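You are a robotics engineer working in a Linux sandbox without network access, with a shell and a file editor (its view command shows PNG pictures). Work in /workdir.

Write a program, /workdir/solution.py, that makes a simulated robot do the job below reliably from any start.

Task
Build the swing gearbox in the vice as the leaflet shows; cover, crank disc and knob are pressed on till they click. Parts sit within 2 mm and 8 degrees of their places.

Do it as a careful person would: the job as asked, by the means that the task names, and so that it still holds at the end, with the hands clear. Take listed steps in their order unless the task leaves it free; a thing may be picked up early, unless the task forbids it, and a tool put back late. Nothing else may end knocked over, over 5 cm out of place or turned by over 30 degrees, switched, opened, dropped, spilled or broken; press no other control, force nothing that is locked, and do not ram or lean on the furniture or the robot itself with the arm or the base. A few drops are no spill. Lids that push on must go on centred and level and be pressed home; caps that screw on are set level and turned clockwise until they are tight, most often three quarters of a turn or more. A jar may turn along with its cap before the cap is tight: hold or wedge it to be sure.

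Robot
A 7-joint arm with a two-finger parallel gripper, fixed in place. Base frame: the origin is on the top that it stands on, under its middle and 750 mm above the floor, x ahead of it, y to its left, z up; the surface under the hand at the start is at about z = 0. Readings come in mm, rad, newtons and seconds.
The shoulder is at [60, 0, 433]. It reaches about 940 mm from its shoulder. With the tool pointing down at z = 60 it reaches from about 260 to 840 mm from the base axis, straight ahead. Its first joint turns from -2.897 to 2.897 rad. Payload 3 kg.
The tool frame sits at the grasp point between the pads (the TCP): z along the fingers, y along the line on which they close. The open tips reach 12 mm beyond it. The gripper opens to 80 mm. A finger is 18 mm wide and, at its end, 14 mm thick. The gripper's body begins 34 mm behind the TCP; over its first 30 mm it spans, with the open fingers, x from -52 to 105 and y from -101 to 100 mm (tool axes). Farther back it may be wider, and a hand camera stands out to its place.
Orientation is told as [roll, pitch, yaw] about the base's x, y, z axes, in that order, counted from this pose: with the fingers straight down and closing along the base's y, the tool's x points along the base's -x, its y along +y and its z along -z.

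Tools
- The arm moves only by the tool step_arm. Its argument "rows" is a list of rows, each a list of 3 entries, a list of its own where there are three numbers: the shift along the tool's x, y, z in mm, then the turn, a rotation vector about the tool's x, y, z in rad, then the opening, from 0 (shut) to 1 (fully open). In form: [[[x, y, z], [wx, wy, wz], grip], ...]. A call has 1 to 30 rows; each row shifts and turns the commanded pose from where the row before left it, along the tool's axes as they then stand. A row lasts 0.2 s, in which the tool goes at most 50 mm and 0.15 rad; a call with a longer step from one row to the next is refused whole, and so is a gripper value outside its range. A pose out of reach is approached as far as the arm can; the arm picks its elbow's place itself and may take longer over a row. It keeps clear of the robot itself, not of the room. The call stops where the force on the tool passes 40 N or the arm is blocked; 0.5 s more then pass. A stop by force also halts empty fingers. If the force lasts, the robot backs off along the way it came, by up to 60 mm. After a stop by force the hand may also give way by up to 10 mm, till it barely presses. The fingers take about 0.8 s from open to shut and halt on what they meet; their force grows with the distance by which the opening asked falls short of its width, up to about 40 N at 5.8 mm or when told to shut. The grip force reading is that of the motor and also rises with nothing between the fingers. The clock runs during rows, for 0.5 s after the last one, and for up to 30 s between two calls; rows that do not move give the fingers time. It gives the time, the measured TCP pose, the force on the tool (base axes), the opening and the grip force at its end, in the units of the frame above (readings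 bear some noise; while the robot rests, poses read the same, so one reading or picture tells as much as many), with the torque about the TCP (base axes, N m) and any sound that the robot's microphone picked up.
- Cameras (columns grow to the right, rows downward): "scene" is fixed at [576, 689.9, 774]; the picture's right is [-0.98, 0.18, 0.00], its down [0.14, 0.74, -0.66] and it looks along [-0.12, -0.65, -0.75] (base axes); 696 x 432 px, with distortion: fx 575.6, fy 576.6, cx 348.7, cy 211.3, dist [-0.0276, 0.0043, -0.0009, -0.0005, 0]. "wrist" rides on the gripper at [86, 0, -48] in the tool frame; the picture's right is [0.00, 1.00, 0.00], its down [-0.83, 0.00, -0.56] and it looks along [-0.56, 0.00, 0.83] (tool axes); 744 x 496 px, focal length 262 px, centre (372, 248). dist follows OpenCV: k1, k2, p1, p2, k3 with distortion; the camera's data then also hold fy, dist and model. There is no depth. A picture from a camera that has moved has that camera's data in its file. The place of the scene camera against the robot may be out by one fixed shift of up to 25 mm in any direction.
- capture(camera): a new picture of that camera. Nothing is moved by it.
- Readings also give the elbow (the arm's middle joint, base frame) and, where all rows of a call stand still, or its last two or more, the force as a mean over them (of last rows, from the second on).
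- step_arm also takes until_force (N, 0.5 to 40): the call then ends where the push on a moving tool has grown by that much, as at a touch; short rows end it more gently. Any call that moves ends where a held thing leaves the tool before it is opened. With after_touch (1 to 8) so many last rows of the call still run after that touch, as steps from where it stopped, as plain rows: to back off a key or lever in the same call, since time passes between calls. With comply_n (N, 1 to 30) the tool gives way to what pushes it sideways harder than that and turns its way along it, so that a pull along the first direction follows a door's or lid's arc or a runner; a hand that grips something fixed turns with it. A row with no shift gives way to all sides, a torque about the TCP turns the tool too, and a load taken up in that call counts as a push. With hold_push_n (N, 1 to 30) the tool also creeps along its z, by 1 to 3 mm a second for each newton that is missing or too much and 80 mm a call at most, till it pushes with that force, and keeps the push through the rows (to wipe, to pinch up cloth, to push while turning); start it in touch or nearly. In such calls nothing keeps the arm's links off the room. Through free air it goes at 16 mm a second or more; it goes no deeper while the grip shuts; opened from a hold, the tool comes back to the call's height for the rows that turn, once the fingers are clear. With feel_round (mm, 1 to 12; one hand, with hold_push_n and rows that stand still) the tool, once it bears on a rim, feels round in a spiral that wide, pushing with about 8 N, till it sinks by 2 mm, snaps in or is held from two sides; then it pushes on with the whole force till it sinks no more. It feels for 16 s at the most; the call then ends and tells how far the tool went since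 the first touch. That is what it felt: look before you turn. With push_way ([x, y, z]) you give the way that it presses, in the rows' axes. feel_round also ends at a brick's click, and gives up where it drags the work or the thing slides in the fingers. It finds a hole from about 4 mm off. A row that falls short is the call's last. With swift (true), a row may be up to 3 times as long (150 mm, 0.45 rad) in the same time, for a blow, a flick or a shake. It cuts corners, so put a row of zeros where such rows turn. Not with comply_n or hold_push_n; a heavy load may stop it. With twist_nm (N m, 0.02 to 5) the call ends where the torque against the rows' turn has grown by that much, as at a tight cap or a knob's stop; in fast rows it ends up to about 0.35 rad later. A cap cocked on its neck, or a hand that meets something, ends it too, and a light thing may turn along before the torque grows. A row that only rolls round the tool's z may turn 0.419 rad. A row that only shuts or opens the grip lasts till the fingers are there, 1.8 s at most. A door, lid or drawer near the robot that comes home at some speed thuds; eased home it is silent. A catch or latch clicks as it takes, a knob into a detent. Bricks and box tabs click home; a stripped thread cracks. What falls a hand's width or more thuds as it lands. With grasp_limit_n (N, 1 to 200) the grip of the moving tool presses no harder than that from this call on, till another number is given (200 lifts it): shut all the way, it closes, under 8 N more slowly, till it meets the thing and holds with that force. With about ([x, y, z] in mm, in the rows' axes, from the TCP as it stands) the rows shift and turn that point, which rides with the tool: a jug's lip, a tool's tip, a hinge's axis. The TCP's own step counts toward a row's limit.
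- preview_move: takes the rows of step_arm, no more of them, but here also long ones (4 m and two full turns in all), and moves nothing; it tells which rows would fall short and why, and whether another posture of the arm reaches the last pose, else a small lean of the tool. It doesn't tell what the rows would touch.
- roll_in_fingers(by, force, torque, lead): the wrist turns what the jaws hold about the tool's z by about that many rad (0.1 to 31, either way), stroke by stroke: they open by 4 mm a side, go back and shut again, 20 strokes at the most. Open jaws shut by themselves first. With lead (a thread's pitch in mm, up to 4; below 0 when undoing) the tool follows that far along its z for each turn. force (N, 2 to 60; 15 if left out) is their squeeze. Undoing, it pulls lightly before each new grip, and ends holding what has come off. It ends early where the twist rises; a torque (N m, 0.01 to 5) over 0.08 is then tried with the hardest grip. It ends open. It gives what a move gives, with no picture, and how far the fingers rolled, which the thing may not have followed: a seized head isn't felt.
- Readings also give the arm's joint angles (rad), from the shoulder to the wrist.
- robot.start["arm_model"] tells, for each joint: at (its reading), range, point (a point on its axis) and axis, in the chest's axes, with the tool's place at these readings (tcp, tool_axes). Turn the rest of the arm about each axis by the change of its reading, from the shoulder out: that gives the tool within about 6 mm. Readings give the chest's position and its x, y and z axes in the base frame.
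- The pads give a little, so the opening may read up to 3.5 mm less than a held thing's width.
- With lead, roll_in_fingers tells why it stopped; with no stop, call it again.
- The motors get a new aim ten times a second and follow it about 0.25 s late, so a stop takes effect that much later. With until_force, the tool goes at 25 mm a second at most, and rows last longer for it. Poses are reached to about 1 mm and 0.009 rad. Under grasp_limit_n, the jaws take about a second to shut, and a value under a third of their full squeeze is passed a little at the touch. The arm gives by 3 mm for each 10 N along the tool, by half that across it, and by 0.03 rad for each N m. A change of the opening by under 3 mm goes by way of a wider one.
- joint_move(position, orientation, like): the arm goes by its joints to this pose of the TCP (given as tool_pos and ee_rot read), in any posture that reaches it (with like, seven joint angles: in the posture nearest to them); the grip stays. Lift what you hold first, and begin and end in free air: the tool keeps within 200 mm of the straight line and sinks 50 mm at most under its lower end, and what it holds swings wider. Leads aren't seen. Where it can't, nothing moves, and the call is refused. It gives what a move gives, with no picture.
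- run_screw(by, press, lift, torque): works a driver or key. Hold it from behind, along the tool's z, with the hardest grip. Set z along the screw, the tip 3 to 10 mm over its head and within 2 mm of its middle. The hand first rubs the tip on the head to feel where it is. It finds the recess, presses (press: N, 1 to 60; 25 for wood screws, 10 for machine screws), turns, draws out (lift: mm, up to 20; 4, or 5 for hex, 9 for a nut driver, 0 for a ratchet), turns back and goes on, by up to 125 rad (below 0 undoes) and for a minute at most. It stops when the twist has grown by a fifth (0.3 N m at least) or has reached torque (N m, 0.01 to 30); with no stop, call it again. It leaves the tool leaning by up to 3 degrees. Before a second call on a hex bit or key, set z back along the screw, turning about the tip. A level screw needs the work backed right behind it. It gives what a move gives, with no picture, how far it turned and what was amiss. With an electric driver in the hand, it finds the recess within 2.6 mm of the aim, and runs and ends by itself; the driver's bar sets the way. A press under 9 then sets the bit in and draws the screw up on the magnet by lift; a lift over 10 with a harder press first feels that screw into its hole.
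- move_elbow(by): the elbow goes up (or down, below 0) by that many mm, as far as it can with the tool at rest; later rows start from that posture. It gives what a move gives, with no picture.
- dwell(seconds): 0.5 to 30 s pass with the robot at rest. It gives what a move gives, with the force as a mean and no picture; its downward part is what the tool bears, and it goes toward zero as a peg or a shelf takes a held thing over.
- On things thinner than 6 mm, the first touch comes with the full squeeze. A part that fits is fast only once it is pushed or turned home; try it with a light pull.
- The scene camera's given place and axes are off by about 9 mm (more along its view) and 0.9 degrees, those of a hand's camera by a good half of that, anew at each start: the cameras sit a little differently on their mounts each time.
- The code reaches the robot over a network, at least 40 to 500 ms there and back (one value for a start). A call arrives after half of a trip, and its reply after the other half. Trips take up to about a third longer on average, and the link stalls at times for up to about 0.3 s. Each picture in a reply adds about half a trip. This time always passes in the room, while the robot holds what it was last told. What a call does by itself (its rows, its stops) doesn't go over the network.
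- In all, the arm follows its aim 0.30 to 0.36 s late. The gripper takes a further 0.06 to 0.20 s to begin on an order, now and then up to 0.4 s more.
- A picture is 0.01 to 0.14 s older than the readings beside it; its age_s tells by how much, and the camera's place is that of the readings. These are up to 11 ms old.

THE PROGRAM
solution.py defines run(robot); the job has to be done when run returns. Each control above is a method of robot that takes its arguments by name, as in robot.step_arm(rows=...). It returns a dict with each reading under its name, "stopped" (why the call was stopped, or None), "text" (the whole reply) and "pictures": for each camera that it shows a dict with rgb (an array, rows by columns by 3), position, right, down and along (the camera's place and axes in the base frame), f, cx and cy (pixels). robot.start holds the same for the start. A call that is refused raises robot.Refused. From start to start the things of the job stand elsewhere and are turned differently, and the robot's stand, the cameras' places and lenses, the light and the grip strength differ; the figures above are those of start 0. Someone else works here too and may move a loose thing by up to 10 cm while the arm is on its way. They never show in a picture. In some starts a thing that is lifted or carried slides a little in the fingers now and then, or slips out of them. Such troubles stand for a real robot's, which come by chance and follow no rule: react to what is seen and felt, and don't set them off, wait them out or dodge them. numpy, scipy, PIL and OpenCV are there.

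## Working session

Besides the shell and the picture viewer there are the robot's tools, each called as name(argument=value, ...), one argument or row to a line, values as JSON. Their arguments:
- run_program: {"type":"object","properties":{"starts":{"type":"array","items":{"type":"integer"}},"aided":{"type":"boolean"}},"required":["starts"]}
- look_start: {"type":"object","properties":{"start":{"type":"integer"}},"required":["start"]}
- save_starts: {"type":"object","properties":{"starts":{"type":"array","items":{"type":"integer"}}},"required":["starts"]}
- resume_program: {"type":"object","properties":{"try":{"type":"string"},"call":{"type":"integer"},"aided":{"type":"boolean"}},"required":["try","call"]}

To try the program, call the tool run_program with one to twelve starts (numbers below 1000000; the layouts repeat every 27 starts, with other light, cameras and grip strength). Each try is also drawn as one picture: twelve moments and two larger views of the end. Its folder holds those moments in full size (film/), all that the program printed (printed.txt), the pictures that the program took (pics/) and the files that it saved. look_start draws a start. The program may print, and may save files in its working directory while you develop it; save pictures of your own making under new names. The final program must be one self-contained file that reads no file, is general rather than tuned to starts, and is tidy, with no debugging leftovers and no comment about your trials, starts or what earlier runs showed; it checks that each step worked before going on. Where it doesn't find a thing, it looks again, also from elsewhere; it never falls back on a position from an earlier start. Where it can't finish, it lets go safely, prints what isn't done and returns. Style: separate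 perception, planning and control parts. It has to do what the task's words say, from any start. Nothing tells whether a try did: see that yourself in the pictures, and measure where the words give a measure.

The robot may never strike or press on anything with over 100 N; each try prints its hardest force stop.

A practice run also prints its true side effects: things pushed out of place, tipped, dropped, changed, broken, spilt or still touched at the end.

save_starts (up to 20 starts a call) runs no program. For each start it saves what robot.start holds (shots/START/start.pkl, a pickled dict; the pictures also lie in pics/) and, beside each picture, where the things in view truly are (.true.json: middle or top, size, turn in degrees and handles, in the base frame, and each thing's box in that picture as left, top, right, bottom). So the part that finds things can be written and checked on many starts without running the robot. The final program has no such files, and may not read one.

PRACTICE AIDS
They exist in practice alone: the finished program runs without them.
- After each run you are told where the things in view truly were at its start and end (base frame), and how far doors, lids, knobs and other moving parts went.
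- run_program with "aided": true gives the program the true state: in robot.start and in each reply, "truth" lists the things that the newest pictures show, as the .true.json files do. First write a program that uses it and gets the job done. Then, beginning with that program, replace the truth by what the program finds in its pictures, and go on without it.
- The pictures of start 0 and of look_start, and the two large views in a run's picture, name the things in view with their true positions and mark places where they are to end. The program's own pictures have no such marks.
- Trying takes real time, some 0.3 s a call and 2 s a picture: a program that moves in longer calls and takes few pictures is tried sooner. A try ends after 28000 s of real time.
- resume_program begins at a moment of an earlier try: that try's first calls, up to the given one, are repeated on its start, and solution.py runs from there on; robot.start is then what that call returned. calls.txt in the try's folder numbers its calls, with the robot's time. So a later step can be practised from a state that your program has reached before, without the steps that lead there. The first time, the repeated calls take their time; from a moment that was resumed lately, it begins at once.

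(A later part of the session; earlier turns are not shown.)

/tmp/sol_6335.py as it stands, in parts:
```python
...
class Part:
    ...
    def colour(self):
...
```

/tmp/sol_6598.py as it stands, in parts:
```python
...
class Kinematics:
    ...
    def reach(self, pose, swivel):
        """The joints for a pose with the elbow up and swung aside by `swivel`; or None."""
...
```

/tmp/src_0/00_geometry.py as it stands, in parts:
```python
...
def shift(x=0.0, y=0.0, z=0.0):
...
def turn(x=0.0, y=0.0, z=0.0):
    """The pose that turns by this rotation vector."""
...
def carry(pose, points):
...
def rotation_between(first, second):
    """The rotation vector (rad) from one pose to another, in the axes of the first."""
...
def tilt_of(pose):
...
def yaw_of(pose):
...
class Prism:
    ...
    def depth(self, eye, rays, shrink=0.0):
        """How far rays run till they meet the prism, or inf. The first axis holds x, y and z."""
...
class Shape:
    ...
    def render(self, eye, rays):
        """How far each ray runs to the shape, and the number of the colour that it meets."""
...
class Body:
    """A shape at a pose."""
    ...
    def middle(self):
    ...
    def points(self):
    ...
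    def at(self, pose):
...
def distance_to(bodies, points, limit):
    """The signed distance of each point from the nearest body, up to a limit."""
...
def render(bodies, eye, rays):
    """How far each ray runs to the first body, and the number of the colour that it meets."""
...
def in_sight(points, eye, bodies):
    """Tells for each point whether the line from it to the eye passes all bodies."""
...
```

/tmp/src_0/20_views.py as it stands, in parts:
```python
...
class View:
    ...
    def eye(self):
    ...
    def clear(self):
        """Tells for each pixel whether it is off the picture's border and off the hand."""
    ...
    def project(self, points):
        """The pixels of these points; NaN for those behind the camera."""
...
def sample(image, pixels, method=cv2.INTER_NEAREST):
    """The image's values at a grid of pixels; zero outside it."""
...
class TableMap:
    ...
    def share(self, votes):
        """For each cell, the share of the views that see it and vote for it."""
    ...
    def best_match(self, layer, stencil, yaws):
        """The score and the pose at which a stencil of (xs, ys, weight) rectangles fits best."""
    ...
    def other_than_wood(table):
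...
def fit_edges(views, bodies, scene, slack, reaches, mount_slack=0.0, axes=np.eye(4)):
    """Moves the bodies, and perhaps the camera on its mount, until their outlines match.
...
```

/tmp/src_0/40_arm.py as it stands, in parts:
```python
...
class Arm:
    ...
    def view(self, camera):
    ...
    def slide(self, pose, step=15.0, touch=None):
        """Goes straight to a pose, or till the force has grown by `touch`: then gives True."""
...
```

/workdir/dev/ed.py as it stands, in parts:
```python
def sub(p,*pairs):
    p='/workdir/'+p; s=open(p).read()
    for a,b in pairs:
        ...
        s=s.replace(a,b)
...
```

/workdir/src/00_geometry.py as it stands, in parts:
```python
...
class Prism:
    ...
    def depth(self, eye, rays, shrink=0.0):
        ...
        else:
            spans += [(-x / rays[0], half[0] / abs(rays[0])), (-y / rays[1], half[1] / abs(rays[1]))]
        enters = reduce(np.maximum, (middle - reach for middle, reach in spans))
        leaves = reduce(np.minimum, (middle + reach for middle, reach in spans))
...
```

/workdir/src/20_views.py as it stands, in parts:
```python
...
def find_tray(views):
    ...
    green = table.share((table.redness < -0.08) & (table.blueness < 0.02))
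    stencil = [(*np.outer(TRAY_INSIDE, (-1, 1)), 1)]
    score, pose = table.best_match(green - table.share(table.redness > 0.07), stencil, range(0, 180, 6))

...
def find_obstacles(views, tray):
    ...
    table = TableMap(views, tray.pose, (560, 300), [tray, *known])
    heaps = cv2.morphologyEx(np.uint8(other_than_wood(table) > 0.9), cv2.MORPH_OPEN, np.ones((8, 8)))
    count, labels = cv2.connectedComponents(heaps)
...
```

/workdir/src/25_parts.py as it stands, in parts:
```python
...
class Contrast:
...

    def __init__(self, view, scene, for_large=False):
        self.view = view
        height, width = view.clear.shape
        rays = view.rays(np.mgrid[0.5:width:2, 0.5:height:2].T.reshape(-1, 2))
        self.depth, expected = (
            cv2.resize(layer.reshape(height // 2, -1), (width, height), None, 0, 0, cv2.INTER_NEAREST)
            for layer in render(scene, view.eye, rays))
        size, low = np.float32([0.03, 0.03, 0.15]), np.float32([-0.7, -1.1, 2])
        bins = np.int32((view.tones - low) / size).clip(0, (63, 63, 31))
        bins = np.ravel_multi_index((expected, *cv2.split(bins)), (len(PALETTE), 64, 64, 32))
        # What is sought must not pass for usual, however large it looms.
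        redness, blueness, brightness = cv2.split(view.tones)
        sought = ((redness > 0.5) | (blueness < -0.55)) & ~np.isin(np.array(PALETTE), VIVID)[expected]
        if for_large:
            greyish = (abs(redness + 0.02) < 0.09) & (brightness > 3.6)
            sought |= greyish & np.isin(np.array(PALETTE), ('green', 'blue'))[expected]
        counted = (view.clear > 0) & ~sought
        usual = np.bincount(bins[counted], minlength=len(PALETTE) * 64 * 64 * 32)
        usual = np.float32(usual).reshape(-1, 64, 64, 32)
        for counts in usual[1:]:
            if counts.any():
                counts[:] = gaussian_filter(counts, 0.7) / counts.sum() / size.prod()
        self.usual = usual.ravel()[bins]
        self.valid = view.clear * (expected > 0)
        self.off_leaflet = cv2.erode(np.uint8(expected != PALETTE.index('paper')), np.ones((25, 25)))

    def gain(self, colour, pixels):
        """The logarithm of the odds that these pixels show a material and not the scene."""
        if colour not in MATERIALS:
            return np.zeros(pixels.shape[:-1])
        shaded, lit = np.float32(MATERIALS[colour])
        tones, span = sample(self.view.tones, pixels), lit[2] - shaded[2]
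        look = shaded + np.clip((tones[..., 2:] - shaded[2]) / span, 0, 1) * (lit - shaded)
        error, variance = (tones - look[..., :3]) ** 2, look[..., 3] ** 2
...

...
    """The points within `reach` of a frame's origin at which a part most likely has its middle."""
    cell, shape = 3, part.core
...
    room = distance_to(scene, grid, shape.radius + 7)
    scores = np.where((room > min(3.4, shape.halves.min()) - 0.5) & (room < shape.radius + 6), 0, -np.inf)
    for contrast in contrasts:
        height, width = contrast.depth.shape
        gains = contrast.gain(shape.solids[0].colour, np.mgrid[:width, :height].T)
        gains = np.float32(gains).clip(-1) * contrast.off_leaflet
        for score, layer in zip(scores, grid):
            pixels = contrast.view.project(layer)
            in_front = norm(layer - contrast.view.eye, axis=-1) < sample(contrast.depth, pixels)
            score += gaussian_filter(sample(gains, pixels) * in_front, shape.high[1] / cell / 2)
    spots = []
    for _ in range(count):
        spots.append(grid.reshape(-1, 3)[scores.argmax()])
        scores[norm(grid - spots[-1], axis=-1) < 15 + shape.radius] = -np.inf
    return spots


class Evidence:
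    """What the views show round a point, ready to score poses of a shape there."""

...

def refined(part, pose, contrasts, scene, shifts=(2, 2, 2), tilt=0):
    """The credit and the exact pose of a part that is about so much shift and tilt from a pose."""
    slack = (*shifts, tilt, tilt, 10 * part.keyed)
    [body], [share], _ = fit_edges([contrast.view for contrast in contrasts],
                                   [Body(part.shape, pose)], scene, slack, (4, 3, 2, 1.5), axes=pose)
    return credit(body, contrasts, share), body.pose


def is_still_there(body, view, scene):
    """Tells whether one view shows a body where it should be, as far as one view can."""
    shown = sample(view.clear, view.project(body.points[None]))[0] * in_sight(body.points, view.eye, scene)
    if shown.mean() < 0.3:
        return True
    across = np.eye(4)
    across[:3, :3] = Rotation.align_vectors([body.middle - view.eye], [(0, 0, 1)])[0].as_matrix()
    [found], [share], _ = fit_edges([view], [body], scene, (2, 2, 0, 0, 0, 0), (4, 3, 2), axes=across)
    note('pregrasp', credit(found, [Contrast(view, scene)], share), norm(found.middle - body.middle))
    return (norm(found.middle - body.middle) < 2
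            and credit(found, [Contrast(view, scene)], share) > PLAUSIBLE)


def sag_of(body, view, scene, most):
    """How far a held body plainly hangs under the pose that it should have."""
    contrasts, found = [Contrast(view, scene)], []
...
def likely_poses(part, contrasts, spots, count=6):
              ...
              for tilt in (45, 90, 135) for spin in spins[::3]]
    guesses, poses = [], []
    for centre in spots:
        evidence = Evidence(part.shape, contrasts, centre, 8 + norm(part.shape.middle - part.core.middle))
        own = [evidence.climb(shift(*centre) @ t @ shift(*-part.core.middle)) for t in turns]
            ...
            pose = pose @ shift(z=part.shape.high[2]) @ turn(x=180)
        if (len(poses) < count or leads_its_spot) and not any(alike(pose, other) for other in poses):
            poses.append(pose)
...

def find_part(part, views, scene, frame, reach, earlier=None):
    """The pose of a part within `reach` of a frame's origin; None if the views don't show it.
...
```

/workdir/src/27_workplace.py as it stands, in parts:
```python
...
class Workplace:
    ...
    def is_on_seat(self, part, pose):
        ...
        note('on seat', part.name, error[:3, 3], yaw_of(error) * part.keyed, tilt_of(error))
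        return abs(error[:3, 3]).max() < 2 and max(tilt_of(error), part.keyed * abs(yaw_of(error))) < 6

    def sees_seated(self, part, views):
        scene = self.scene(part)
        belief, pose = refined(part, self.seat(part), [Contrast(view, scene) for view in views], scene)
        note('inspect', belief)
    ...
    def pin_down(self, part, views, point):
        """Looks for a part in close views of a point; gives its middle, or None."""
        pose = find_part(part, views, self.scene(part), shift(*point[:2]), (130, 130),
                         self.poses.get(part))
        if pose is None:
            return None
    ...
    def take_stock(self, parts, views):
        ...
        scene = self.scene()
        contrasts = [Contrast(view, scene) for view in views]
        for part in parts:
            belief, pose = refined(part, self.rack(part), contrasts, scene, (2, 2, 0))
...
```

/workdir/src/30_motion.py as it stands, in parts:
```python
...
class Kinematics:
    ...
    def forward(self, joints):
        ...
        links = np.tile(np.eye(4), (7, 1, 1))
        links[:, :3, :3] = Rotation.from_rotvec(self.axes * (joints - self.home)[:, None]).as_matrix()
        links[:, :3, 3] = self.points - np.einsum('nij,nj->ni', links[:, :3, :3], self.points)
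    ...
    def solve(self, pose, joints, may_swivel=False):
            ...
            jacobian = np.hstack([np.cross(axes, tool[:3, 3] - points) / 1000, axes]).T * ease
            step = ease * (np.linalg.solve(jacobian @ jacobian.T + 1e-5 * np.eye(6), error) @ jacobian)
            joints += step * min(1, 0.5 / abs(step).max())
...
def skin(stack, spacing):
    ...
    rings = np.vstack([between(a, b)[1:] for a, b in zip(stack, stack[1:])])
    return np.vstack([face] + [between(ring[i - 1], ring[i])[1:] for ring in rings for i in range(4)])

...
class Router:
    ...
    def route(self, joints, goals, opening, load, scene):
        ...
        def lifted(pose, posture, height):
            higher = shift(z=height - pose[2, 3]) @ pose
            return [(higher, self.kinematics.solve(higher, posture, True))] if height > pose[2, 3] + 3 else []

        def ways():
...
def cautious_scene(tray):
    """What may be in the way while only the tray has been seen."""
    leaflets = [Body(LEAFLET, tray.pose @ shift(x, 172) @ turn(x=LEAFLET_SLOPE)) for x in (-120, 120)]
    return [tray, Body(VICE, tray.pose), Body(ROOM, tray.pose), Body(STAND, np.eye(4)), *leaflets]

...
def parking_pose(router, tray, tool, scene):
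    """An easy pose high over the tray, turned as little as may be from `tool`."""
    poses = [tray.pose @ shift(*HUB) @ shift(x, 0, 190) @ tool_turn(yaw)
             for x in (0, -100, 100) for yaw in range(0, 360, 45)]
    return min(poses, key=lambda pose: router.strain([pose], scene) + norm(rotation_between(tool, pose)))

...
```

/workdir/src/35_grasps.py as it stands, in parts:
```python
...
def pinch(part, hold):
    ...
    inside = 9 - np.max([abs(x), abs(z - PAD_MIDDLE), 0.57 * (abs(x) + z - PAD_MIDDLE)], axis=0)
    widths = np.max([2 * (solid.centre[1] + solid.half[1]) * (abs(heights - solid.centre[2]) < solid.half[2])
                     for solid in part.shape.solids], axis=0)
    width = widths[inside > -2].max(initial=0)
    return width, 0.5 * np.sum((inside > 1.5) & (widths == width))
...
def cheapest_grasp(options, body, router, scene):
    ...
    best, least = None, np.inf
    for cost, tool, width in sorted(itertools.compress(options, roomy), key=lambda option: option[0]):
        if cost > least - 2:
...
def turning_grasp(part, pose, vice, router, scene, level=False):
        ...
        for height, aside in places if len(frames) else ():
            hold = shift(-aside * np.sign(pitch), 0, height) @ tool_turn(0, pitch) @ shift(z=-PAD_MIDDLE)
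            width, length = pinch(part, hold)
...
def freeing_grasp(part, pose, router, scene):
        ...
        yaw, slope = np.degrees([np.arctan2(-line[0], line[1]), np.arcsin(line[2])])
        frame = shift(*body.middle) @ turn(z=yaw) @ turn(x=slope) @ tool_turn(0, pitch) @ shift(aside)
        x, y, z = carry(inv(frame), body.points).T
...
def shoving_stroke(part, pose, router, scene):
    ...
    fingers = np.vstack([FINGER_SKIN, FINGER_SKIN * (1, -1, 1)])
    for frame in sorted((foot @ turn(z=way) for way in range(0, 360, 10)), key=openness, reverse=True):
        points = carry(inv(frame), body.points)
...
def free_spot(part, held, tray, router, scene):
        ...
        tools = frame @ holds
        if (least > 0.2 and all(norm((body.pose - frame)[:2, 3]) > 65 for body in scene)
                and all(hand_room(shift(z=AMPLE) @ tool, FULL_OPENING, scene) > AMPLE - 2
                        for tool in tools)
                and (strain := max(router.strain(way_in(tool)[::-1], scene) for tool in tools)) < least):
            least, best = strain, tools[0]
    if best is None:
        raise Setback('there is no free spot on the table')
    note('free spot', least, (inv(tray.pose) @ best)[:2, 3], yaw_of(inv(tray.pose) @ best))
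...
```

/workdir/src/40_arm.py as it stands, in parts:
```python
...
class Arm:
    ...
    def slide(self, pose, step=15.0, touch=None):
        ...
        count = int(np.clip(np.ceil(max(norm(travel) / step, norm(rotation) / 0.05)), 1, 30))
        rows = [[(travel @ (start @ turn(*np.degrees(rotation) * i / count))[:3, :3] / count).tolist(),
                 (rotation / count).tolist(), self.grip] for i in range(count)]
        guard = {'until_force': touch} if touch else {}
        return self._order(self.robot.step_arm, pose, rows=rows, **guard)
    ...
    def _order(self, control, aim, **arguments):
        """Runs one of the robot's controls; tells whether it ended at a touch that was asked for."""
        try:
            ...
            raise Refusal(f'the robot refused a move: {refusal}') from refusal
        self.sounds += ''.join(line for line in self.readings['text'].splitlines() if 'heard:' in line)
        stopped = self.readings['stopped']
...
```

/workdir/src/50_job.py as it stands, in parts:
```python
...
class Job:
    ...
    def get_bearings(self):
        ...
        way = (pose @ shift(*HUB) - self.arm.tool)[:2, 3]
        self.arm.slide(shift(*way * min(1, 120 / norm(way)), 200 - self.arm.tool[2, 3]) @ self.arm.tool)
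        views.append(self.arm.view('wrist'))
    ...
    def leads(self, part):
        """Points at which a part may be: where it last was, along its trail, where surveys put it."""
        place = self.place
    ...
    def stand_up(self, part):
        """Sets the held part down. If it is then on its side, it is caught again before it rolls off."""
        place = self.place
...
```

```bash
cd /workdir && cat > /tmp/e1.py <<'E'
from ed import *
sub('src/00_geometry.py',("            spans += [(-x / rays[0], half[0] / abs(rays[0])), (-y / rays[1], half[1] / abs(rays[1]))]",
"            spans += [(-x / rays[0], half[0] / abs(rays[0])),\n                      (-y / rays[1], half[1] / abs(rays[1]))]"))
sub('src/20_views.py',("    score, pose = table.best_match(green - table.share(table.redness > 0.07), stencil, range(0, 180, 6))",
"    score, pose = table.best_match(green - wood, stencil, range(0, 180, 6))"),
("    stencil = [(*np.outer(TRAY_INSIDE","    wood = table.share(table.redness > 0.07)\n    stencil = [(*np.outer(TRAY_INSIDE"),
("    heaps = cv2.morphologyEx(np.uint8(other_than_wood(table) > 0.9), cv2.MORPH_OPEN, np.ones((8, 8)))",
"    covered = np.uint8(other_than_wood(table) > 0.9)\n    heaps = cv2.morphologyEx(covered, cv2.MORPH_OPEN, np.ones((8, 8)))"))
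cut('src/25_parts.py',"    def __init__(self, view, scene, for_large=False):","    def gain(",'''    def __init__(self, view, scene, for_large=False):
        self.view = view
        height, width = view.clear.shape
        rays = view.rays(np.mgrid[0.5:width:2, 0.5:height:2].T.reshape(-1, 2))
        self.depth, self.expected = (layer.reshape(height // 2, -1).repeat(2, 0).repeat(2, 1)
                                     for layer in render(scene, view.eye, rays))
        self.valid = view.clear * (self.expected > 0)
        self.usual = self._densities((view.clear > 0) & ~self._foreign(for_large))

    def expects(self, *colours):
        """Tells for each pixel whether the scene has one of these colours there."""
        return np.isin(np.array(PALETTE), colours)[self.expected]

    def _foreign(self, for_large):
        """The pixels that must not pass for usual, however large a part looms in them."""
        redness, blueness, brightness = cv2.split(self.view.tones)
        vivid = (redness > 0.5) | (blueness < -0.55)
        greyish = (abs(redness + 0.02) < 0.09) & (brightness > 3.6) & for_large
        return vivid & ~self.expects(*VIVID) | greyish & self.expects('green', 'blue')

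    def _densities(self, counted):
        """How common each pixel's tones are among the counted pixels of its expected colour."""
        size, low = np.float32([0.03, 0.03, 0.15]), np.float32([-0.7, -1.1, 2])
        extent = (len(PALETTE), 64, 64, 32)
        bins = cv2.split(np.int32((self.view.tones - low) / size))
        bins = np.ravel_multi_index((self.expected, *bins), extent, mode='clip')
        tables = np.float32(np.bincount(bins[counted], minlength=np.prod(extent)))
        for counts in tables.reshape(extent)[1:]:
            if counts.any():
                counts[:] = gaussian_filter(counts, 0.7) / counts.sum() / size.prod()
        return tables[bins]

''')
cut('src/25_parts.py',"def likely_spots(","class Evidence",'''def likely_spots(part, contrasts, scene, frame, reach, count=4):
    """The points within `reach` of a frame's origin at which a part most likely has its middle."""
    cell, shape = 3, part.core
    grid = carry(frame, np.mgrid[-reach[0]:reach[0]:cell, -reach[1]:reach[1]:cell, 4:90:8].T)
    room = distance_to(scene, grid, shape.radius + 7)
    may_rest = (room > min(3.4, shape.halves.min()) - 0.5) & (room < shape.radius + 6)
    scores = np.where(may_rest, 0, -np.inf)
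    for contrast in contrasts:
        height, width = contrast.depth.shape
        gains = np.float32(contrast.gain(shape.solids[0].colour, np.mgrid[:width, :height].T))
        gains = gains.clip(-1) * cv2.erode(np.uint8(~contrast.expects('paper')), np.ones((25, 25)))
        for score, layer in zip(scores, grid):
            pixels = contrast.view.project(layer)
            in_front = norm(layer - contrast.view.eye, axis=-1) < sample(contrast.depth, pixels)
            score += gaussian_filter(sample(gains, pixels) * in_front, shape.high[1] / cell / 2)
    spots = []
    for _ in range(count):
        spots.append(grid.reshape(-1, 3)[scores.argmax()])
        scores[norm(grid - spots[-1], axis=-1) < 15 + shape.radius] = -np.inf
    return spots


''')
cut('src/25_parts.py',"def refined(","def sag_of(",'''def refined(part, pose, contrasts, scene, shifts=(2, 2, 2), tilt=0):
    """The credit and the exact pose of a part that is about so much shift and tilt from a pose."""
    views, body = [contrast.view for contrast in contrasts], Body(part.shape, pose)
    slack = (*shifts, tilt, tilt, 10 * part.keyed)
    [body], [share], _ = fit_edges(views, [body], scene, slack, (4, 3, 2, 1.5), axes=pose)
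    return credit(body, contrasts, share), body.pose


def is_still_there(body, view, scene):
    """Tells whether one view shows a body where it should be, as far as one view can."""
    in_picture = sample(view.clear, view.project(body.points[None]))[0]
    if np.mean(in_picture * in_sight(body.points, view.eye, scene)) < 0.3:
        return True
    across = np.eye(4)
    across[:3, :3] = Rotation.align_vectors([body.middle - view.eye], [(0, 0, 1)])[0].as_matrix()
    slack = (2, 2, 0, 0, 0, 0)
    [found], [share], _ = fit_edges([view], [body], scene, slack, (4, 3, 2), axes=across)
    note('pregrasp', credit(found, [Contrast(view, scene)], share), norm(found.middle - body.middle))
    return (norm(found.middle - body.middle) < 2
            and credit(found, [Contrast(view, scene)], share) > PLAUSIBLE)


''')
sub('src/25_parts.py',("    guesses, poses = [], []\n    for centre in spots:\n        evidence = Evidence(part.shape, contrasts, centre, 8 + norm(part.shape.middle - part.core.middle))",
"    slack = 8 + norm(part.shape.middle - part.core.middle)\n    guesses, poses = [], []\n    for centre in spots:\n        evidence = Evidence(part.shape, contrasts, centre, slack)"),
("not any(alike(pose, other) for other in poses)","not any(alike(pose, old) for old in poses)"))
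cut('src/25_parts.py',"def find_part(",None,'''def fits_near(part, guess, contrasts, scene):
    """The credits and poses that suit a guess: as it leans, and standing level where it can."""
    leaning = refined(part, guess, contrasts, scene, tilt=8)
    level = stood_up(part, leaning[1], scene)
    if level is None:
        return [leaning]
    standing = refined(part, level, contrasts, scene, (2, 2, 0))
    return [standing] if tilt_of(leaning[1]) < 3 else [leaning, standing]


def find_part(part, views, scene, frame, reach, earlier=()):
    """The pose of a part within `reach` of a frame's origin; None if the views don't show it.

    Where the colours tell too little, its outline may still bear out an `earlier` pose.
    """
    contrasts = [Contrast(view, scene, for_large=part.shape.radius > 20) for view in views]
    spots = likely_spots(part, contrasts, scene, frame, reach)
    fits = [fit for guess in (*likely_poses(part, contrasts, spots), *earlier)
            for fit in fits_near(part, guess, contrasts, scene)]
    options = []
    for belief, pose in fits:
        body = Body(part.shape, pose)
        [score] = Evidence(part.shape, contrasts, body.middle).scores(pose[None])
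        overlap = -distance_to(scene, body.points, 20).min()
        note('cand', score, belief, overlap, pose)
        belief += (tilt_of(pose) < 0.1) - 0.5 * max(0, overlap - 1, -overlap - 8)
        borne_out = any(abs(body.points - body.at(old).points).max() < 2 for old in earlier)
        if (score > 0.05 or borne_out) and belief > -0.5:
            options.append((4 * score + belief - norm((pose - frame)[:2, 3]) / 200, pose))
    return max(options, key=lambda option: option[0], default=(0, None))[1]


''')
sub('src/27_workplace.py',("        return abs(error[:3, 3]).max() < 2 and max(tilt_of(error), part.keyed * abs(yaw_of(error))) < 6",
"        angle = max(tilt_of(error), part.keyed * abs(yaw_of(error)))\n        return abs(error[:3, 3]).max() < 2 and angle < 6"),
("        belief, pose = refined(part, self.seat(part), [Contrast(view, scene) for view in views], scene)",
"        contrasts = [Contrast(view, scene) for view in views]\n        belief, pose = refined(part, self.seat(part), contrasts, scene)"),
("""        pose = find_part(part, views, self.scene(part), shift(*point[:2]), (130, 130),
                         self.poses.get(part))
""","""        earlier = [self.poses[part]] if part in self.poses else []
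        pose = find_part(part, views, self.scene(part), shift(*point[:2]), (130, 130), earlier)
"""))
sub('src/30_motion.py',("        links[:, :3, :3] = Rotation.from_rotvec(self.axes * (joints - self.home)[:, None]).as_matrix()",
"        turns = self.axes * (joints - self.home)[:, None]\n        links[:, :3, :3] = Rotation.from_rotvec(turns).as_matrix()"),
("            step = ease * (np.linalg.solve(jacobian @ jacobian.T + 1e-5 * np.eye(6), error) @ jacobian)",
"            step = np.linalg.solve(jacobian @ jacobian.T + 1e-5 * np.eye(6), error) @ jacobian"),
("    return np.vstack([face] + [between(ring[i - 1], ring[i])[1:] for ring in rings for i in range(4)])",
"    sides = [between(ring[i - 1], ring[i])[1:] for ring in rings for i in range(4)]\n    return np.vstack([face, *sides])"),
("""            higher = shift(z=height - pose[2, 3]) @ pose
            return [(higher, self.kinematics.solve(higher, posture, True))] if height > pose[2, 3] + 3 else []
""","""            if height <= pose[2, 3] + 3:
                return []
            higher = shift(z=height - pose[2, 3]) @ pose
            return [(higher, self.kinematics.solve(higher, posture, may_swivel=True))]
"""),
("    leaflets = [Body(LEAFLET, tray.pose @ shift(x, 172) @ turn(x=LEAFLET_SLOPE)) for x in (-120, 120)]",
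"    leaflets = [Body(LEAFLET, tray.pose @ shift(x, 172) @ turn(x=LEAFLET_SLOPE))\n                for x in (-120, 120)]"),
("    return min(poses, key=lambda pose: router.strain([pose], scene) + norm(rotation_between(tool, pose)))",
"    costs = [router.strain([pose], scene) + norm(rotation_between(tool, pose)) for pose in poses]\n    return poses[np.argmin(costs)]"))
sub('src/35_grasps.py',("""    widths = np.max([2 * (solid.centre[1] + solid.half[1]) * (abs(heights - solid.centre[2]) < solid.half[2])
                     for solid in part.shape.solids], axis=0)
""","""    centres, halves = part.shape.centres.T, part.shape.halves.T
    spanned = abs(heights[:, None] - centres[2]) < halves[2]
    widths = np.max(2 * (centres[1] + halves[1]) * spanned, axis=1)
"""),
("    for cost, tool, width in sorted(itertools.compress(options, roomy), key=lambda option: option[0]):",
"    for cost, tool, width in sorted(itertools.compress(options, roomy), key=lambda each: each[0]):"),
("            hold = shift(-aside * np.sign(pitch), 0, height) @ tool_turn(0, pitch) @ shift(z=-PAD_MIDDLE)",
"            pads = shift(-aside * np.sign(pitch), 0, height) @ tool_turn(0, pitch)\n            hold = pads @ shift(z=-PAD_MIDDLE)"),
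("        frame = shift(*body.middle) @ turn(z=yaw) @ turn(x=slope) @ tool_turn(0, pitch) @ shift(aside)",
"        attitude = turn(z=yaw) @ turn(x=slope) @ tool_turn(0, pitch)\n        frame = shift(*body.middle) @ attitude @ shift(aside)"),
("    for frame in sorted((foot @ turn(z=way) for way in range(0, 360, 10)), key=openness, reverse=True):",
"    frames = [foot @ turn(z=way) for way in range(0, 360, 10)]\n    for frame in sorted(frames, key=openness, reverse=True):"),
("""        if (least > 0.2 and all(norm((body.pose - frame)[:2, 3]) > 65 for body in scene)
                and all(hand_room(shift(z=AMPLE) @ tool, FULL_OPENING, scene) > AMPLE - 2
                        for tool in tools)
                and (strain := max(router.strain(way_in(tool)[::-1], scene) for tool in tools)) < least):
            least, best = strain, tools[0]
""","""        if (least > 0.2 and all(norm((body.pose - frame)[:2, 3]) > 65 for body in scene)
                and all(hand_room(shift(z=AMPLE) @ tool, FULL_OPENING, scene) > AMPLE - 2
                        for tool in tools)):
            strain = max(router.strain(way_in(tool)[::-1], scene) for tool in tools)
            if strain < least:
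                least, best = strain, tools[0]
"""))
sub('src/40_arm.py',("""        rows = [[(travel @ (start @ turn(*np.degrees(rotation) * i / count))[:3, :3] / count).tolist(),
                 (rotation / count).tolist(), self.grip] for i in range(count)]
""","""        frames = [start @ turn(*np.degrees(rotation) * i / count) for i in range(count)]
        rows = [[(travel @ frame[:3, :3] / count).tolist(), (rotation / count).tolist(), self.grip]
                for frame in frames]
"""),
("Runs one of the robot's controls; tells whether it ended at a touch that was asked for.","Runs one of the robot's controls; tells whether it ended at a touch, as asked."),
("        self.sounds += ''.join(line for line in self.readings['text'].splitlines() if 'heard:' in line)",
"        lines = self.readings['text'].splitlines()\n        self.sounds += ''.join(line for line in lines if 'heard:' in line)"))
sub('src/50_job.py',("        self.arm.slide(shift(*way * min(1, 120 / norm(way)), 200 - self.arm.tool[2, 3]) @ self.arm.tool)",
"        way *= 120 / max(norm(way), 120)\n        self.arm.slide(shift(*way, 200 - self.arm.tool[2, 3]) @ self.arm.tool)"),
("Points at which a part may be: where it last was, along its trail, where surveys put it.","Points at which a part may be: where it last was, on its trail, where surveys put it."),
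("Sets the held part down. If it is then on its side, it is caught again before it rolls off.","Sets the held part down. If it is then on its side, it is caught before it rolls off."))
E
./py /tmp/e1.py; sh final.sh; cat > /tmp/t.py <<'E'
from lib import *
L=getlog('039_start47'); l=L[40]; pl=place_of(l['state']); K=Kinematics(pickle.load(open(l['dir']+'/start.pkl','rb'))); R=Router(K,pl.tray)
print(pl.pin_down(KNOB,[],np.array([400,0,10.]))); pl.follow_vice([]); print(pl.sees_seated(WASHER,[]))
print(cheapest_grasp([],Body(KNOB.shape,np.eye(4)),R,pl.scene()))
for d in sorted(glob.glob('/workdir/runs/03[015]*')):
    L=getlog(d); l=L[-1]; pl=place_of(l['state']); pl.fitted=list(PARTS); K=Kinematics(pickle.load(open(l['dir']+'/start.pkl','rb'))); R=Router(K,pl.tray); sc=pl.scene()
    T=toolof(l['read']); P=parking_pose(R,pl.tray,T,sc); print('%.1f'%R.strain([P],sc),len(R.route(np.array(l['read']['joint angles']),[P],80,np.zeros((0,3)),sc)),end='; ')
E
./py /tmp/t.py;  sh loc.sh 034 038 039 | cut -c1-120
```

```text
0
None
False
None
0.0 1; 0.0 1; 0.0 1; 0.0 1; 0.0 1; 0.0 1; 0.3 1; 0.0 1; 0.0 1; 0.3 1; 0.3 1; 0.0 1; 0.0 1; 0.0 1; 0.0 1; 0.0 1; 0.0 1; 0.0 1; 0.0 1; 0.0 1; 0.0 1; 0.0 1; 0.0 1; 0.0 1; 0.0 1; 0.0 1; 0.0 1; 0.0 1; 0.0 2; 0.0 1; 0.0 1; 0.0 1; Traceback (most recent call last):
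  File "/workdir/dev/t_loc.py", line 17, in <module>
    P=find_part(p,vs,pl.scene(p),shift(*m[:2]),(130,130),pl.poses[p])
  File "/tmp/sol_10069.py", line 900, in find_part
    for fit in fits_near(part, guess, contrasts, scene)]
               ~~~~~~~~~^^^^^^^^^^^^^^^^^^^^^^^^^^^^^^^
  File "/tmp/sol_10069.py", line 884, in fits_near
    leaning = refined(part, guess, contrasts, scene, tilt=8)
  File "/tmp/sol_10069.py", line 814, in refined
    [body], [share], _ = fit_edges(views, [body], scene, slack, (4, 3, 2, 1.5), axes=pose)
                         ~~~~~~~~~^^^^^^^^^^^^^^^^^^^^^^^^^^^^^^^^^^^^^^^^^^^^^^^^^^^^^^^^
  File "/tmp/sol_10069.py", line 630, in fit_edges
    frames = [shift(*(body.middle - axes[:3, 3])) @ axes for body in bodies]
                      ^^^^^^^^^^^
  File "/tmp/sol_10069.py", line 181, in middle
    return carry(self.pose, self.shape.middle)
  File "/tmp/sol_10069.py", line 46, in carry
    return np.asarray(points) @ pose[:3, :3].T + pose[:3, 3]
                                ~~~~^^^^^^^^
IndexError: too many indices for array: array is 1-dimensional, but 2 were indexed
Traceback (most recent call last):
  File "/workdir/dev/t_loc.py", line 17, in <module>
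    P=find_part(p,vs,pl.scene(p),shift(*m[:2]),(130,130),pl.poses[p])
  File "/tmp/sol_10068.py", line 900, in find_part
    for fit in fits_near(part, guess, contrasts, scene)]
               ~~~~~~~~~^^^^^^^^^^^^^^^^^^^^^^^^^^^^^^^
  File "/tmp/sol_10068.py", line 884, in fits_near
    leaning = refined(part, guess, contrasts, scene, tilt=8)
  File "/tmp/sol_10068.py", line 814, in refined
    [body], [share], _ = fit_edges(views, [body], scene, slack, (4, 3, 2, 1.5), axes=pose)
                         ~~~~~~~~~^^^^^^^^^^^^^^^^^^^^^^^^^^^^^^^^^^^^^^^^^^^^^^^^^^^^^^^^
  File "/tmp/sol_10068.py", line 630, in fit_edges
    frames = [shift(*(body.middle - axes[:3, 3])) @ axes for body in bodies]
                      ^^^^^^^^^^^
  File "/tmp/sol_10068.py", line 181, in middle
    return carry(self.pose, self.shape.middle)
  File "/tmp/sol_10068.py", line 46, in carry
    return np.asarray(points) @ pose[:3, :3].T + pose[:3, 3]
                                ~~~~^^^^^^^^
IndexError: too many indices for array: array is 1-dimensional, but 2 were indexed
```

```bash
cd /workdir && cat > /tmp/e1.py <<'E'
from ed import *
sub('dev/t_loc.py',("(130,130),pl.poses[p])","(130,130),[pl.poses[p]])"))
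sub('src/30_motion.py',("shift(x, 0, 190)","shift(x, -20, 230)"))
E
./py /tmp/e1.py; ./py /tmp/t.py | tail -1; echo; sh loc.sh 034 038 039 | cut -c1-120; sh final.sh; wc solution.py
```

```text
0.0 1; 0.0 1; 0.0 1; 0.0 1; 0.0 1; 0.0 1; 0.5 1; 0.0 1; 0.0 1; 0.5 1; 0.3 1; 0.0 1; 0.0 1; 0.0 1; 0.0 1; 0.0 1; 0.0 1; 0.0 1; 0.0 1; 0.0 1; 0.0 1; 0.0 1; 0.0 1; 0.0 1; 0.0 1; 0.0 1; 0.0 1; 0.0 1; 0.0 1; 0.0 1; 0.0 1; 0.0 1; 
0343 72 disc [ -5. -53.  16.] tilt 0 off 55 got [ 0.1  0.8 -0. ] [  0.7   0.  -88.4]
03840 47 gear [-12.   2.  57.] tilt 64 off 48
03846 101 cover [44. 43. 31.] tilt 63 off 53 got [ 0.4  3.3 -3.9] [17.5 43.1  0. ]
03940 121 disc [43. 81. 19.] tilt 90 off 71 got [0.3 1.4 0.4] [5.5 0.4 0. ]
03940 152 knob [ -7. -16.  78.] tilt 0 off 67
03940 177 knob [ -3. -14.  78.] tilt 0 off 86
03941 85 cover [62. 32. 40.] tilt 59 off 52 got [ 0.4  2.1 -9.9] [17.2 42.2  0. ]
03945 146 knob [-28. -17.  78.] tilt 0 off 64
03946 83 cover [80. 21. 36.] tilt 40 off 30 got [2.5 2.2 4.4] [ 4.2 -8.  -0. ]
03947 78 cover [65. 31. 39.] tilt 56 off 77 got [0.9 0.5 1.4] [ 9.2 93.9  0. ]
127 cases
127 cases
0
 2004 11106 94070 solution.py
```

run_program(
  starts=[100,101,102,103,104,105,106,107,108,109,110,111],
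)

```text
start 100: the program ran to its end; ended at 388 s after 246 calls; force stops 0; side effects: none; picture: runs/040_start100/film.png
truly, at the start (base frame, mm): thrust washer middle [335.0, 210.0, 20.0], turned 0.0 degrees; crank gear middle [443.0, 112.0, 21.0], turned -88.0 degrees; clutch shaft middle [335.0, 270.0, 42.0], turned 0.0 degrees; worm wheel middle [275.0, 285.0, 20.0], turned 0.0 degrees; clutch spring middle [335.0, 325.0, 20.0], turned 0.0 degrees; gearbox cover middle [595.0, 305.0, 21.0], turned 0.0 degrees; crank disc middle [690.0, 288.0, 8.0], turned 20.0 degrees; pull knob middle [419.0, 388.0, 11.0], turned -149.0 degrees; gearbox housing middle [458.0, 265.0, 35.0], turned 0.0 degrees; gearbox tray middle [450.0, 265.0, 11.0], turned 0.0 degrees; gearbox leaflet middle [432.0, 561.0, 133.0], turned 4.0 degrees
truly, at the end (base frame, mm): gearbox cover middle [450.0, 265.0, 67.0], turned 0.0 degrees; crank disc middle [461.0, 265.0, 76.0], turned 3.0 degrees; pull knob middle [437.0, 264.0, 90.0], turned 164.0 degrees; gearbox housing middle [458.0, 265.0, 35.0], turned 0.0 degrees; gearbox tray middle [450.0, 265.0, 11.0], turned 0.0 degrees; gearbox leaflet middle [432.0, 561.0, 133.0], turned 4.0 degrees
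The gearbox is built.

start 101: the program ran to its end; ended at 2079 s after 1011 calls; force stops 0; side effects: none; picture: runs/040_start101/film.png
truly, at the start (base frame, mm): thrust washer middle [477.0, 180.0, 20.0], turned -135.0 degrees; crank gear middle [600.0, 1.0, 21.0], turned 144.0 degrees; clutch shaft middle [520.0, 138.0, 42.0], turned -135.0 degrees; worm wheel middle [573.0, 170.0, 20.0], turned -135.0 degrees; clutch spring middle [559.0, 99.0, 20.0], turned -135.0 degrees; gearbox cover middle [361.0, -71.0, 21.0], turned -135.0 degrees; crank disc middle [450.0, -26.0, 16.0], turned 177.0 degrees; pull knob middle [491.0, -4.0, 19.0], turned 17.0 degrees; gearbox leaflet middle [652.0, -156.0, 133.0], turned -133.0 degrees; gearbox housing middle [429.0, 54.0, 35.0], turned -135.0 degrees; gearbox tray middle [435.0, 60.0, 11.0], turned -135.0 degrees; blue work shorts middle [166.0, -315.0, 29.0], its own corners (two of the hem, then the upper outer ends) [[110.0, -323.0, 2.0], [185.0, -384.0, 1.0], [185.0, -391.0, 35.0], [105.0, -377.0, 1.0]], the middle of its top edge [237.0, -370.0, 55.0], 24% lying open
truly, at the end (base frame, mm): clutch shaft middle [441.0, 69.0, 60.0], turned -145.0 degrees; gearbox cover middle [432.0, 60.0, 67.0], turned -129.0 degrees; crank disc middle [425.0, 51.0, 76.0], turned -134.0 degrees; pull knob middle [491.0, -4.0, 19.0], turned 17.0 degrees; gearbox housing middle [428.0, 53.0, 35.0], turned -135.0 degrees; gearbox tray middle [435.0, 60.0, 11.0], turned -135.0 degrees; gearbox leaflet middle [652.0, -156.0, 133.0], turned -133.0 degrees
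crank disc: something was heard to pop off.
gearbox cover: it is nowhere to be seen.
clutch spring: it is nowhere to be seen.
worm wheel: it is nowhere to be seen.
worm wheel: it is nowhere to be seen.
worm wheel: it is nowhere to be seen.
clutch shaft: it is nowhere to be seen.
crank gear: it is nowhere to be seen.
thrust washer: it is nowhere to be seen.
thrust washer: it is nowhere to be seen.
thrust washer: it is nowhere to be seen.
thrust washer: it is nowhere to be seen.
thrust washer: it is nowhere to be seen.
thrust washer: it is nowhere to be seen.
thrust washer: it is nowhere to be seen.
thrust washer: it is nowhere to be seen.
Giving up: it is nowhere to be seen.
Not fitted: thrust washer, crank gear, clutch shaft, worm wheel, clutch spring, gearbox cover, crank disc, pull knob.

start 102: the program ran to its end; ended at 1586 s after 535 calls; force stops 0; side effects: none; picture: runs/040_start102/film.png
truly, at the start (base frame, mm): thrust washer middle [548.0, 251.0, 20.0], turned -135.0 degrees; crank gear middle [549.0, 37.0, 34.0], turned 9.0 degrees; clutch shaft middle [590.0, 208.0, 42.0], turned -135.0 degrees; worm wheel middle [644.0, 240.0, 20.0], turned -135.0 degrees; clutch spring middle [629.0, 170.0, 20.0], turned -135.0 degrees; gearbox cover middle [431.0, 0.0, 21.0], turned -135.0 degrees; crank disc middle [672.0, 83.0, 8.0], turned 158.0 degrees; pull knob middle [261.0, 56.0, 11.0], turned -173.0 degrees; gearbox housing middle [500.0, 125.0, 35.0], turned -135.0 degrees; gearbox tray middle [506.0, 131.0, 11.0], turned -135.0 degrees; gearbox leaflet middle [674.0, -109.0, 133.0], turned -133.0 degrees
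truly, at the end (base frame, mm): clutch shaft middle [513.0, 139.0, 60.0], turned -135.0 degrees; gearbox cover middle [504.0, 130.0, 67.0], turned -135.0 degrees; crank disc middle [496.0, 122.0, 76.0], turned -136.0 degrees; pull knob middle [192.0, -1.0, 11.0], turned -171.0 degrees; gearbox housing middle [499.0, 124.0, 35.0], turned -135.0 degrees; gearbox tray middle [506.0, 131.0, 11.0], turned -135.0 degrees; gearbox leaflet middle [674.0, -109.0, 133.0], turned -133.0 degrees
pull knob: there is no free way for the arm.
pull knob: it is no longer where it was.
pull knob: it is nowhere to be seen.
pull knob: it is nowhere to be seen.
pull knob: it is nowhere to be seen.
pull knob: it is nowhere to be seen.
pull knob: it is nowhere to be seen.
pull knob: it is nowhere to be seen.
Giving up: it is nowhere to be seen.
Not fitted: pull knob.

start 103: the program ran to its end; ended at 424 s after 253 calls; force stops 0; side effects: none; picture: runs/040_start103/film.png
truly, at the start (base frame, mm): thrust washer middle [385.0, -88.0, 20.0], turned -45.0 degrees; crank gear middle [490.0, 64.0, 21.0], turned 139.0 degrees; clutch shaft middle [428.0, -46.0, 42.0], turned -45.0 degrees; worm wheel middle [396.0, 7.0, 20.0], turned -45.0 degrees; clutch spring middle [467.0, -7.0, 20.0], turned -45.0 degrees; gearbox cover middle [636.0, -205.0, 21.0], turned -45.0 degrees; crank disc middle [513.0, -306.0, 8.0], turned 93.0 degrees; pull knob middle [571.0, -250.0, 19.0], turned 40.0 degrees; gearbox housing middle [511.0, -136.0, 35.0], turned -45.0 degrees; gearbox tray middle [506.0, -131.0, 11.0], turned -45.0 degrees; gearbox leaflet middle [615.0, 132.0, 133.0], turned -44.0 degrees
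truly, at the end (base frame, mm): clutch shaft middle [496.0, -122.0, 60.0], turned -105.0 degrees; gearbox cover middle [506.0, -131.0, 67.0], turned -45.0 degrees; crank disc middle [513.0, -139.0, 76.0], turned -45.0 degrees; pull knob middle [496.0, -122.0, 90.0], turned 7.0 degrees; gearbox housing middle [511.0, -136.0, 35.0], turned -45.0 degrees; gearbox tray middle [506.0, -131.0, 11.0], turned -45.0 degrees; gearbox leaflet middle [615.0, 132.0, 133.0], turned -44.0 degrees
pull knob: it is no longer where it was.
The gearbox is built.

start 104: the program ran to its end; ended at 426 s after 245 calls; force stops 0; side effects: none; picture: runs/040_start104/film.png
truly, at the start (base frame, mm): thrust washer middle [385.0, 160.0, 20.0], turned 0.0 degrees; crank gear middle [431.0, 134.0, 31.0], turned 6.0 degrees; clutch shaft middle [385.0, 220.0, 42.0], turned 0.0 degrees; worm wheel middle [325.0, 235.0, 20.0], turned 0.0 degrees; clutch spring middle [385.0, 275.0, 20.0], turned 0.0 degrees; gearbox cover middle [645.0, 255.0, 21.0], turned 0.0 degrees; crank disc middle [732.0, 257.0, 8.0], turned -51.0 degrees; pull knob middle [436.0, 364.0, 11.0], turned -92.0 degrees; gearbox leaflet middle [489.0, 493.0, 133.0], turned 1.0 degrees; gearbox housing middle [508.0, 215.0, 35.0], turned 0.0 degrees; gearbox tray middle [500.0, 215.0, 11.0], turned 0.0 degrees
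truly, at the end (base frame, mm): clutch shaft middle [487.0, 215.0, 60.0], turned -51.0 degrees; gearbox cover middle [500.0, 215.0, 67.0], turned 0.0 degrees; crank disc middle [511.0, 215.0, 76.0], turned 4.0 degrees; pull knob middle [487.0, 215.0, 90.0], turned -141.0 degrees; gearbox housing middle [508.0, 215.0, 35.0], turned 0.0 degrees; gearbox tray middle [500.0, 215.0, 11.0], turned 0.0 degrees; gearbox leaflet middle [489.0, 493.0, 133.0], turned 1.0 degrees
The gearbox is built.

start 105: the program ran to its end; ended at 444 s after 254 calls; force stops 0; side effects: none; picture: runs/040_start105/film.png
truly, at the start (base frame, mm): thrust washer middle [335.0, 210.0, 20.0], turned 0.0 degrees; crank gear middle [525.0, 387.0, 26.0], turned 31.0 degrees; clutch shaft middle [335.0, 270.0, 42.0], turned 0.0 degrees; worm wheel middle [275.0, 285.0, 20.0], turned 0.0 degrees; clutch spring middle [335.0, 325.0, 20.0], turned 0.0 degrees; gearbox cover middle [595.0, 305.0, 21.0], turned 0.0 degrees; crank disc middle [359.0, 424.0, 8.0], turned 174.0 degrees; pull knob middle [477.0, 131.0, 11.0], turned -87.0 degrees; gearbox housing middle [458.0, 265.0, 35.0], turned 0.0 degrees; gearbox tray middle [450.0, 265.0, 11.0], turned 0.0 degrees; gearbox leaflet middle [460.0, 561.0, 133.0], turned 0.0 degrees
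truly, at the end (base frame, mm): clutch shaft middle [437.0, 265.0, 60.0], turned -10.0 degrees; gearbox cover middle [450.0, 265.0, 67.0], turned 0.0 degrees; crank disc middle [461.0, 264.0, 76.0], turned 0.0 degrees; pull knob middle [437.0, 265.0, 90.0], turned -67.0 degrees; gearbox housing middle [458.0, 265.0, 35.0], turned 0.0 degrees; gearbox tray middle [450.0, 265.0, 11.0], turned 0.0 degrees; gearbox leaflet middle [460.0, 561.0, 133.0], turned 0.0 degrees
The gearbox is built.

start 106: the program ran to its end; ended at 497 s after 288 calls; force stops 0; side effects: none; picture: runs/040_start106/film.png
truly, at the start (base frame, mm): thrust washer middle [583.0, 286.0, 20.0], turned -135.0 degrees; crank gear middle [586.0, 419.0, 11.0], turned 35.0 degrees; clutch shaft middle [626.0, 244.0, 42.0], turned -135.0 degrees; worm wheel middle [679.0, 276.0, 20.0], turned -135.0 degrees; clutch spring middle [665.0, 205.0, 20.0], turned -135.0 degrees; gearbox cover middle [467.0, 35.0, 21.0], turned -135.0 degrees; crank disc middle [617.0, 109.0, 21.0], turned -22.0 degrees; pull knob middle [530.0, 236.0, 19.0], turned 67.0 degrees; gearbox housing middle [535.0, 160.0, 35.0], turned -135.0 degrees; gearbox tray middle [541.0, 166.0, 11.0], turned -135.0 degrees; gearbox leaflet middle [717.0, -72.0, 133.0], turned -137.0 degrees
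truly, at the end (base frame, mm): clutch shaft middle [548.0, 174.0, 60.0], turned -135.0 degrees; gearbox cover middle [539.0, 165.0, 67.0], turned -135.0 degrees; crank disc middle [531.0, 157.0, 76.0], turned -135.0 degrees; pull knob middle [548.0, 174.0, 90.0], turned -13.0 degrees; gearbox housing middle [534.0, 159.0, 35.0], turned -135.0 degrees; gearbox tray middle [541.0, 166.0, 11.0], turned -135.0 degrees; gearbox leaflet middle [717.0, -72.0, 133.0], turned -137.0 degrees
The gearbox is built.

start 107: the program ran to its end; ended at 488 s after 264 calls; force stops 0; side effects: none; picture: runs/040_start107/film.png
truly, at the start (base frame, mm): thrust washer middle [385.0, -88.0, 20.0], turned -45.0 degrees; crank gear middle [537.0, 10.0, 26.0], turned 43.0 degrees; clutch shaft middle [428.0, -46.0, 42.0], turned -45.0 degrees; worm wheel middle [396.0, 7.0, 20.0], turned -45.0 degrees; clutch spring middle [467.0, -7.0, 20.0], turned -45.0 degrees; gearbox cover middle [636.0, -205.0, 21.0], turned -45.0 degrees; crank disc middle [338.0, -148.0, 8.0], turned 161.0 degrees; pull knob middle [559.0, -284.0, 19.0], turned -176.0 degrees; gearbox housing middle [511.0, -136.0, 35.0], turned -45.0 degrees; gearbox tray middle [506.0, -131.0, 11.0], turned -45.0 degrees; gearbox leaflet middle [752.0, 27.0, 133.0], turned -38.0 degrees
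truly, at the end (base frame, mm): clutch shaft middle [496.0, -122.0, 60.0], turned -105.0 degrees; gearbox cover middle [506.0, -131.0, 67.0], turned -45.0 degrees; crank disc middle [513.0, -139.0, 76.0], turned -45.0 degrees; pull knob middle [496.0, -122.0, 90.0], turned -161.0 degrees; gearbox housing middle [511.0, -136.0, 35.0], turned -45.0 degrees; gearbox tray middle [506.0, -131.0, 11.0], turned -45.0 degrees; gearbox leaflet middle [752.0, 27.0, 133.0], turned -38.0 degrees; blue work shorts middle [881.0, -399.0, 29.0], its own corners (two of the hem, then the upper outer ends) [[888.0, -456.0, 2.0], [949.0, -380.0, 1.0], [957.0, -380.0, 35.0], [943.0, -460.0, 1.0]], the middle of its top edge [935.0, -329.0, 55.0], 24% lying open
The gearbox is built.

start 108: the program ran to its end; ended at 374 s after 249 calls; force stops 0; side effects: none; picture: runs/040_start108/film.png
truly, at the start (base frame, mm): thrust washer middle [583.0, 286.0, 20.0], turned -135.0 degrees; crank gear middle [351.0, 190.0, 21.0], turned -141.0 degrees; clutch shaft middle [626.0, 244.0, 42.0], turned -135.0 degrees; worm wheel middle [679.0, 276.0, 20.0], turned -135.0 degrees; clutch spring middle [665.0, 205.0, 20.0], turned -135.0 degrees; gearbox cover middle [467.0, 35.0, 21.0], turned -135.0 degrees; crank disc middle [631.0, 165.0, 16.0], turned -175.0 degrees; pull knob middle [521.0, 326.0, 11.0], turned -154.0 degrees; gearbox housing middle [535.0, 160.0, 35.0], turned -135.0 degrees; gearbox tray middle [541.0, 166.0, 11.0], turned -135.0 degrees
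truly, at the end (base frame, mm): clutch shaft middle [550.0, 175.0, 60.0], turned -135.0 degrees; gearbox cover middle [541.0, 166.0, 67.0], turned -135.0 degrees; crank disc middle [533.0, 158.0, 76.0], turned -135.0 degrees; pull knob middle [550.0, 175.0, 90.0], turned -169.0 degrees; gearbox housing middle [535.0, 160.0, 35.0], turned -135.0 degrees; gearbox tray middle [541.0, 166.0, 11.0], turned -135.0 degrees; gearbox leaflet middle [657.0, -90.0, 133.0], turned -127.0 degrees
crank gear: it is no longer where it was.
The gearbox is built.

start 109: the program ran to its end; ended at 634 s after 320 calls; force stops 0; side effects: none; picture: runs/040_start109/film.png
truly, at the start (base frame, mm): thrust washer middle [385.0, 160.0, 20.0], turned 0.0 degrees; crank gear middle [579.0, 79.0, 21.0], turned 89.0 degrees; clutch shaft middle [385.0, 220.0, 42.0], turned 0.0 degrees; worm wheel middle [325.0, 235.0, 20.0], turned 0.0 degrees; clutch spring middle [385.0, 275.0, 20.0], turned 0.0 degrees; gearbox cover middle [645.0, 255.0, 21.0], turned 0.0 degrees; crank disc middle [708.0, 265.0, 19.0], turned -140.0 degrees; pull knob middle [700.0, 160.0, 19.0], turned 167.0 degrees; gearbox housing middle [508.0, 215.0, 35.0], turned 0.0 degrees; gearbox tray middle [500.0, 215.0, 11.0], turned 0.0 degrees
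truly, at the end (base frame, mm): clutch shaft middle [487.0, 214.0, 60.0], turned -47.0 degrees; gearbox cover middle [500.0, 215.0, 67.0], turned 0.0 degrees; crank disc middle [511.0, 214.0, 76.0], turned -1.0 degrees; pull knob middle [487.0, 214.0, 90.0], turned -49.0 degrees; gearbox housing middle [508.0, 215.0, 35.0], turned 0.0 degrees; gearbox tray middle [500.0, 215.0, 11.0], turned 0.0 degrees; gearbox leaflet middle [598.0, 478.0, 133.0], turned 1.0 degrees
pull knob: stopped in row 1: the held thing left the tool.
The gearbox is built.

start 110: the program ran to its end; ended at 451 s after 285 calls; force stops 0; side effects: none; picture: runs/040_start110/film.png
truly, at the start (base frame, mm): thrust washer middle [583.0, 286.0, 20.0], turned -135.0 degrees; crank gear middle [658.0, 382.0, 27.0], turned 56.0 degrees; clutch shaft middle [626.0, 244.0, 42.0], turned -135.0 degrees; worm wheel middle [679.0, 276.0, 20.0], turned -135.0 degrees; clutch spring middle [665.0, 205.0, 20.0], turned -135.0 degrees; gearbox cover middle [467.0, 35.0, 21.0], turned -135.0 degrees; crank disc middle [332.0, 17.0, 8.0], turned 170.0 degrees; pull knob middle [562.0, 109.0, 19.0], turned -127.0 degrees
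truly, at the end (base frame, mm): clutch shaft middle [549.0, 174.0, 60.0], turned -135.0 degrees; gearbox cover middle [540.0, 165.0, 67.0], turned -135.0 degrees; crank disc middle [532.0, 157.0, 76.0], turned -135.0 degrees; pull knob middle [549.0, 174.0, 90.0], turned -105.0 degrees; gearbox housing middle [534.0, 159.0, 35.0], turned -135.0 degrees; gearbox tray middle [541.0, 166.0, 11.0], turned -135.0 degrees; gearbox leaflet middle [698.0, -90.0, 133.0], turned -135.0 degrees
The gearbox is built.

start 111: the program ran to its end; ended at 528 s after 321 calls; force stops 0; side effects: none; picture: runs/040_start111/film.png
truly, at the start (base frame, mm): thrust washer middle [548.0, 251.0, 20.0], turned -135.0 degrees; crank gear middle [733.0, 182.0, 21.0], turned -94.0 degrees; clutch shaft middle [590.0, 208.0, 42.0], turned -135.0 degrees; worm wheel middle [644.0, 240.0, 20.0], turned -135.0 degrees; clutch spring middle [629.0, 170.0, 20.0], turned -135.0 degrees; gearbox cover middle [431.0, 0.0, 21.0], turned -135.0 degrees; crank disc middle [423.0, 211.0, 8.0], turned 119.0 degrees; pull knob middle [627.0, 97.0, 11.0], turned 161.0 degrees; gearbox leaflet middle [699.0, -66.0, 133.0], turned -139.0 degrees; gearbox housing middle [500.0, 125.0, 35.0], turned -135.0 degrees; gearbox tray middle [506.0, 131.0, 11.0], turned -135.0 degrees; blue work shorts middle [237.0, -244.0, 29.0], its own corners (two of the hem, then the upper outer ends) [[180.0, -252.0, 2.0], [256.0, -313.0, 1.0], [256.0, -321.0, 35.0], [176.0, -306.0, 1.0]], the middle of its top edge [308.0, -299.0, 55.0], 24% lying open
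truly, at the end (base frame, mm): gearbox cover middle [504.0, 130.0, 67.0], turned -135.0 degrees; crank disc middle [497.0, 122.0, 76.0], turned -135.0 degrees; pull knob middle [513.0, 139.0, 90.0], turned 131.0 degrees; gearbox housing middle [499.0, 124.0, 35.0], turned -135.0 degrees; gearbox tray middle [506.0, 131.0, 11.0], turned -135.0 degrees; gearbox leaflet middle [699.0, -66.0, 133.0], turned -139.0 degrees
crank disc: it is no longer where it was.
pull knob: stopped in row 1: the held thing left the tool.
The gearbox is built.
```

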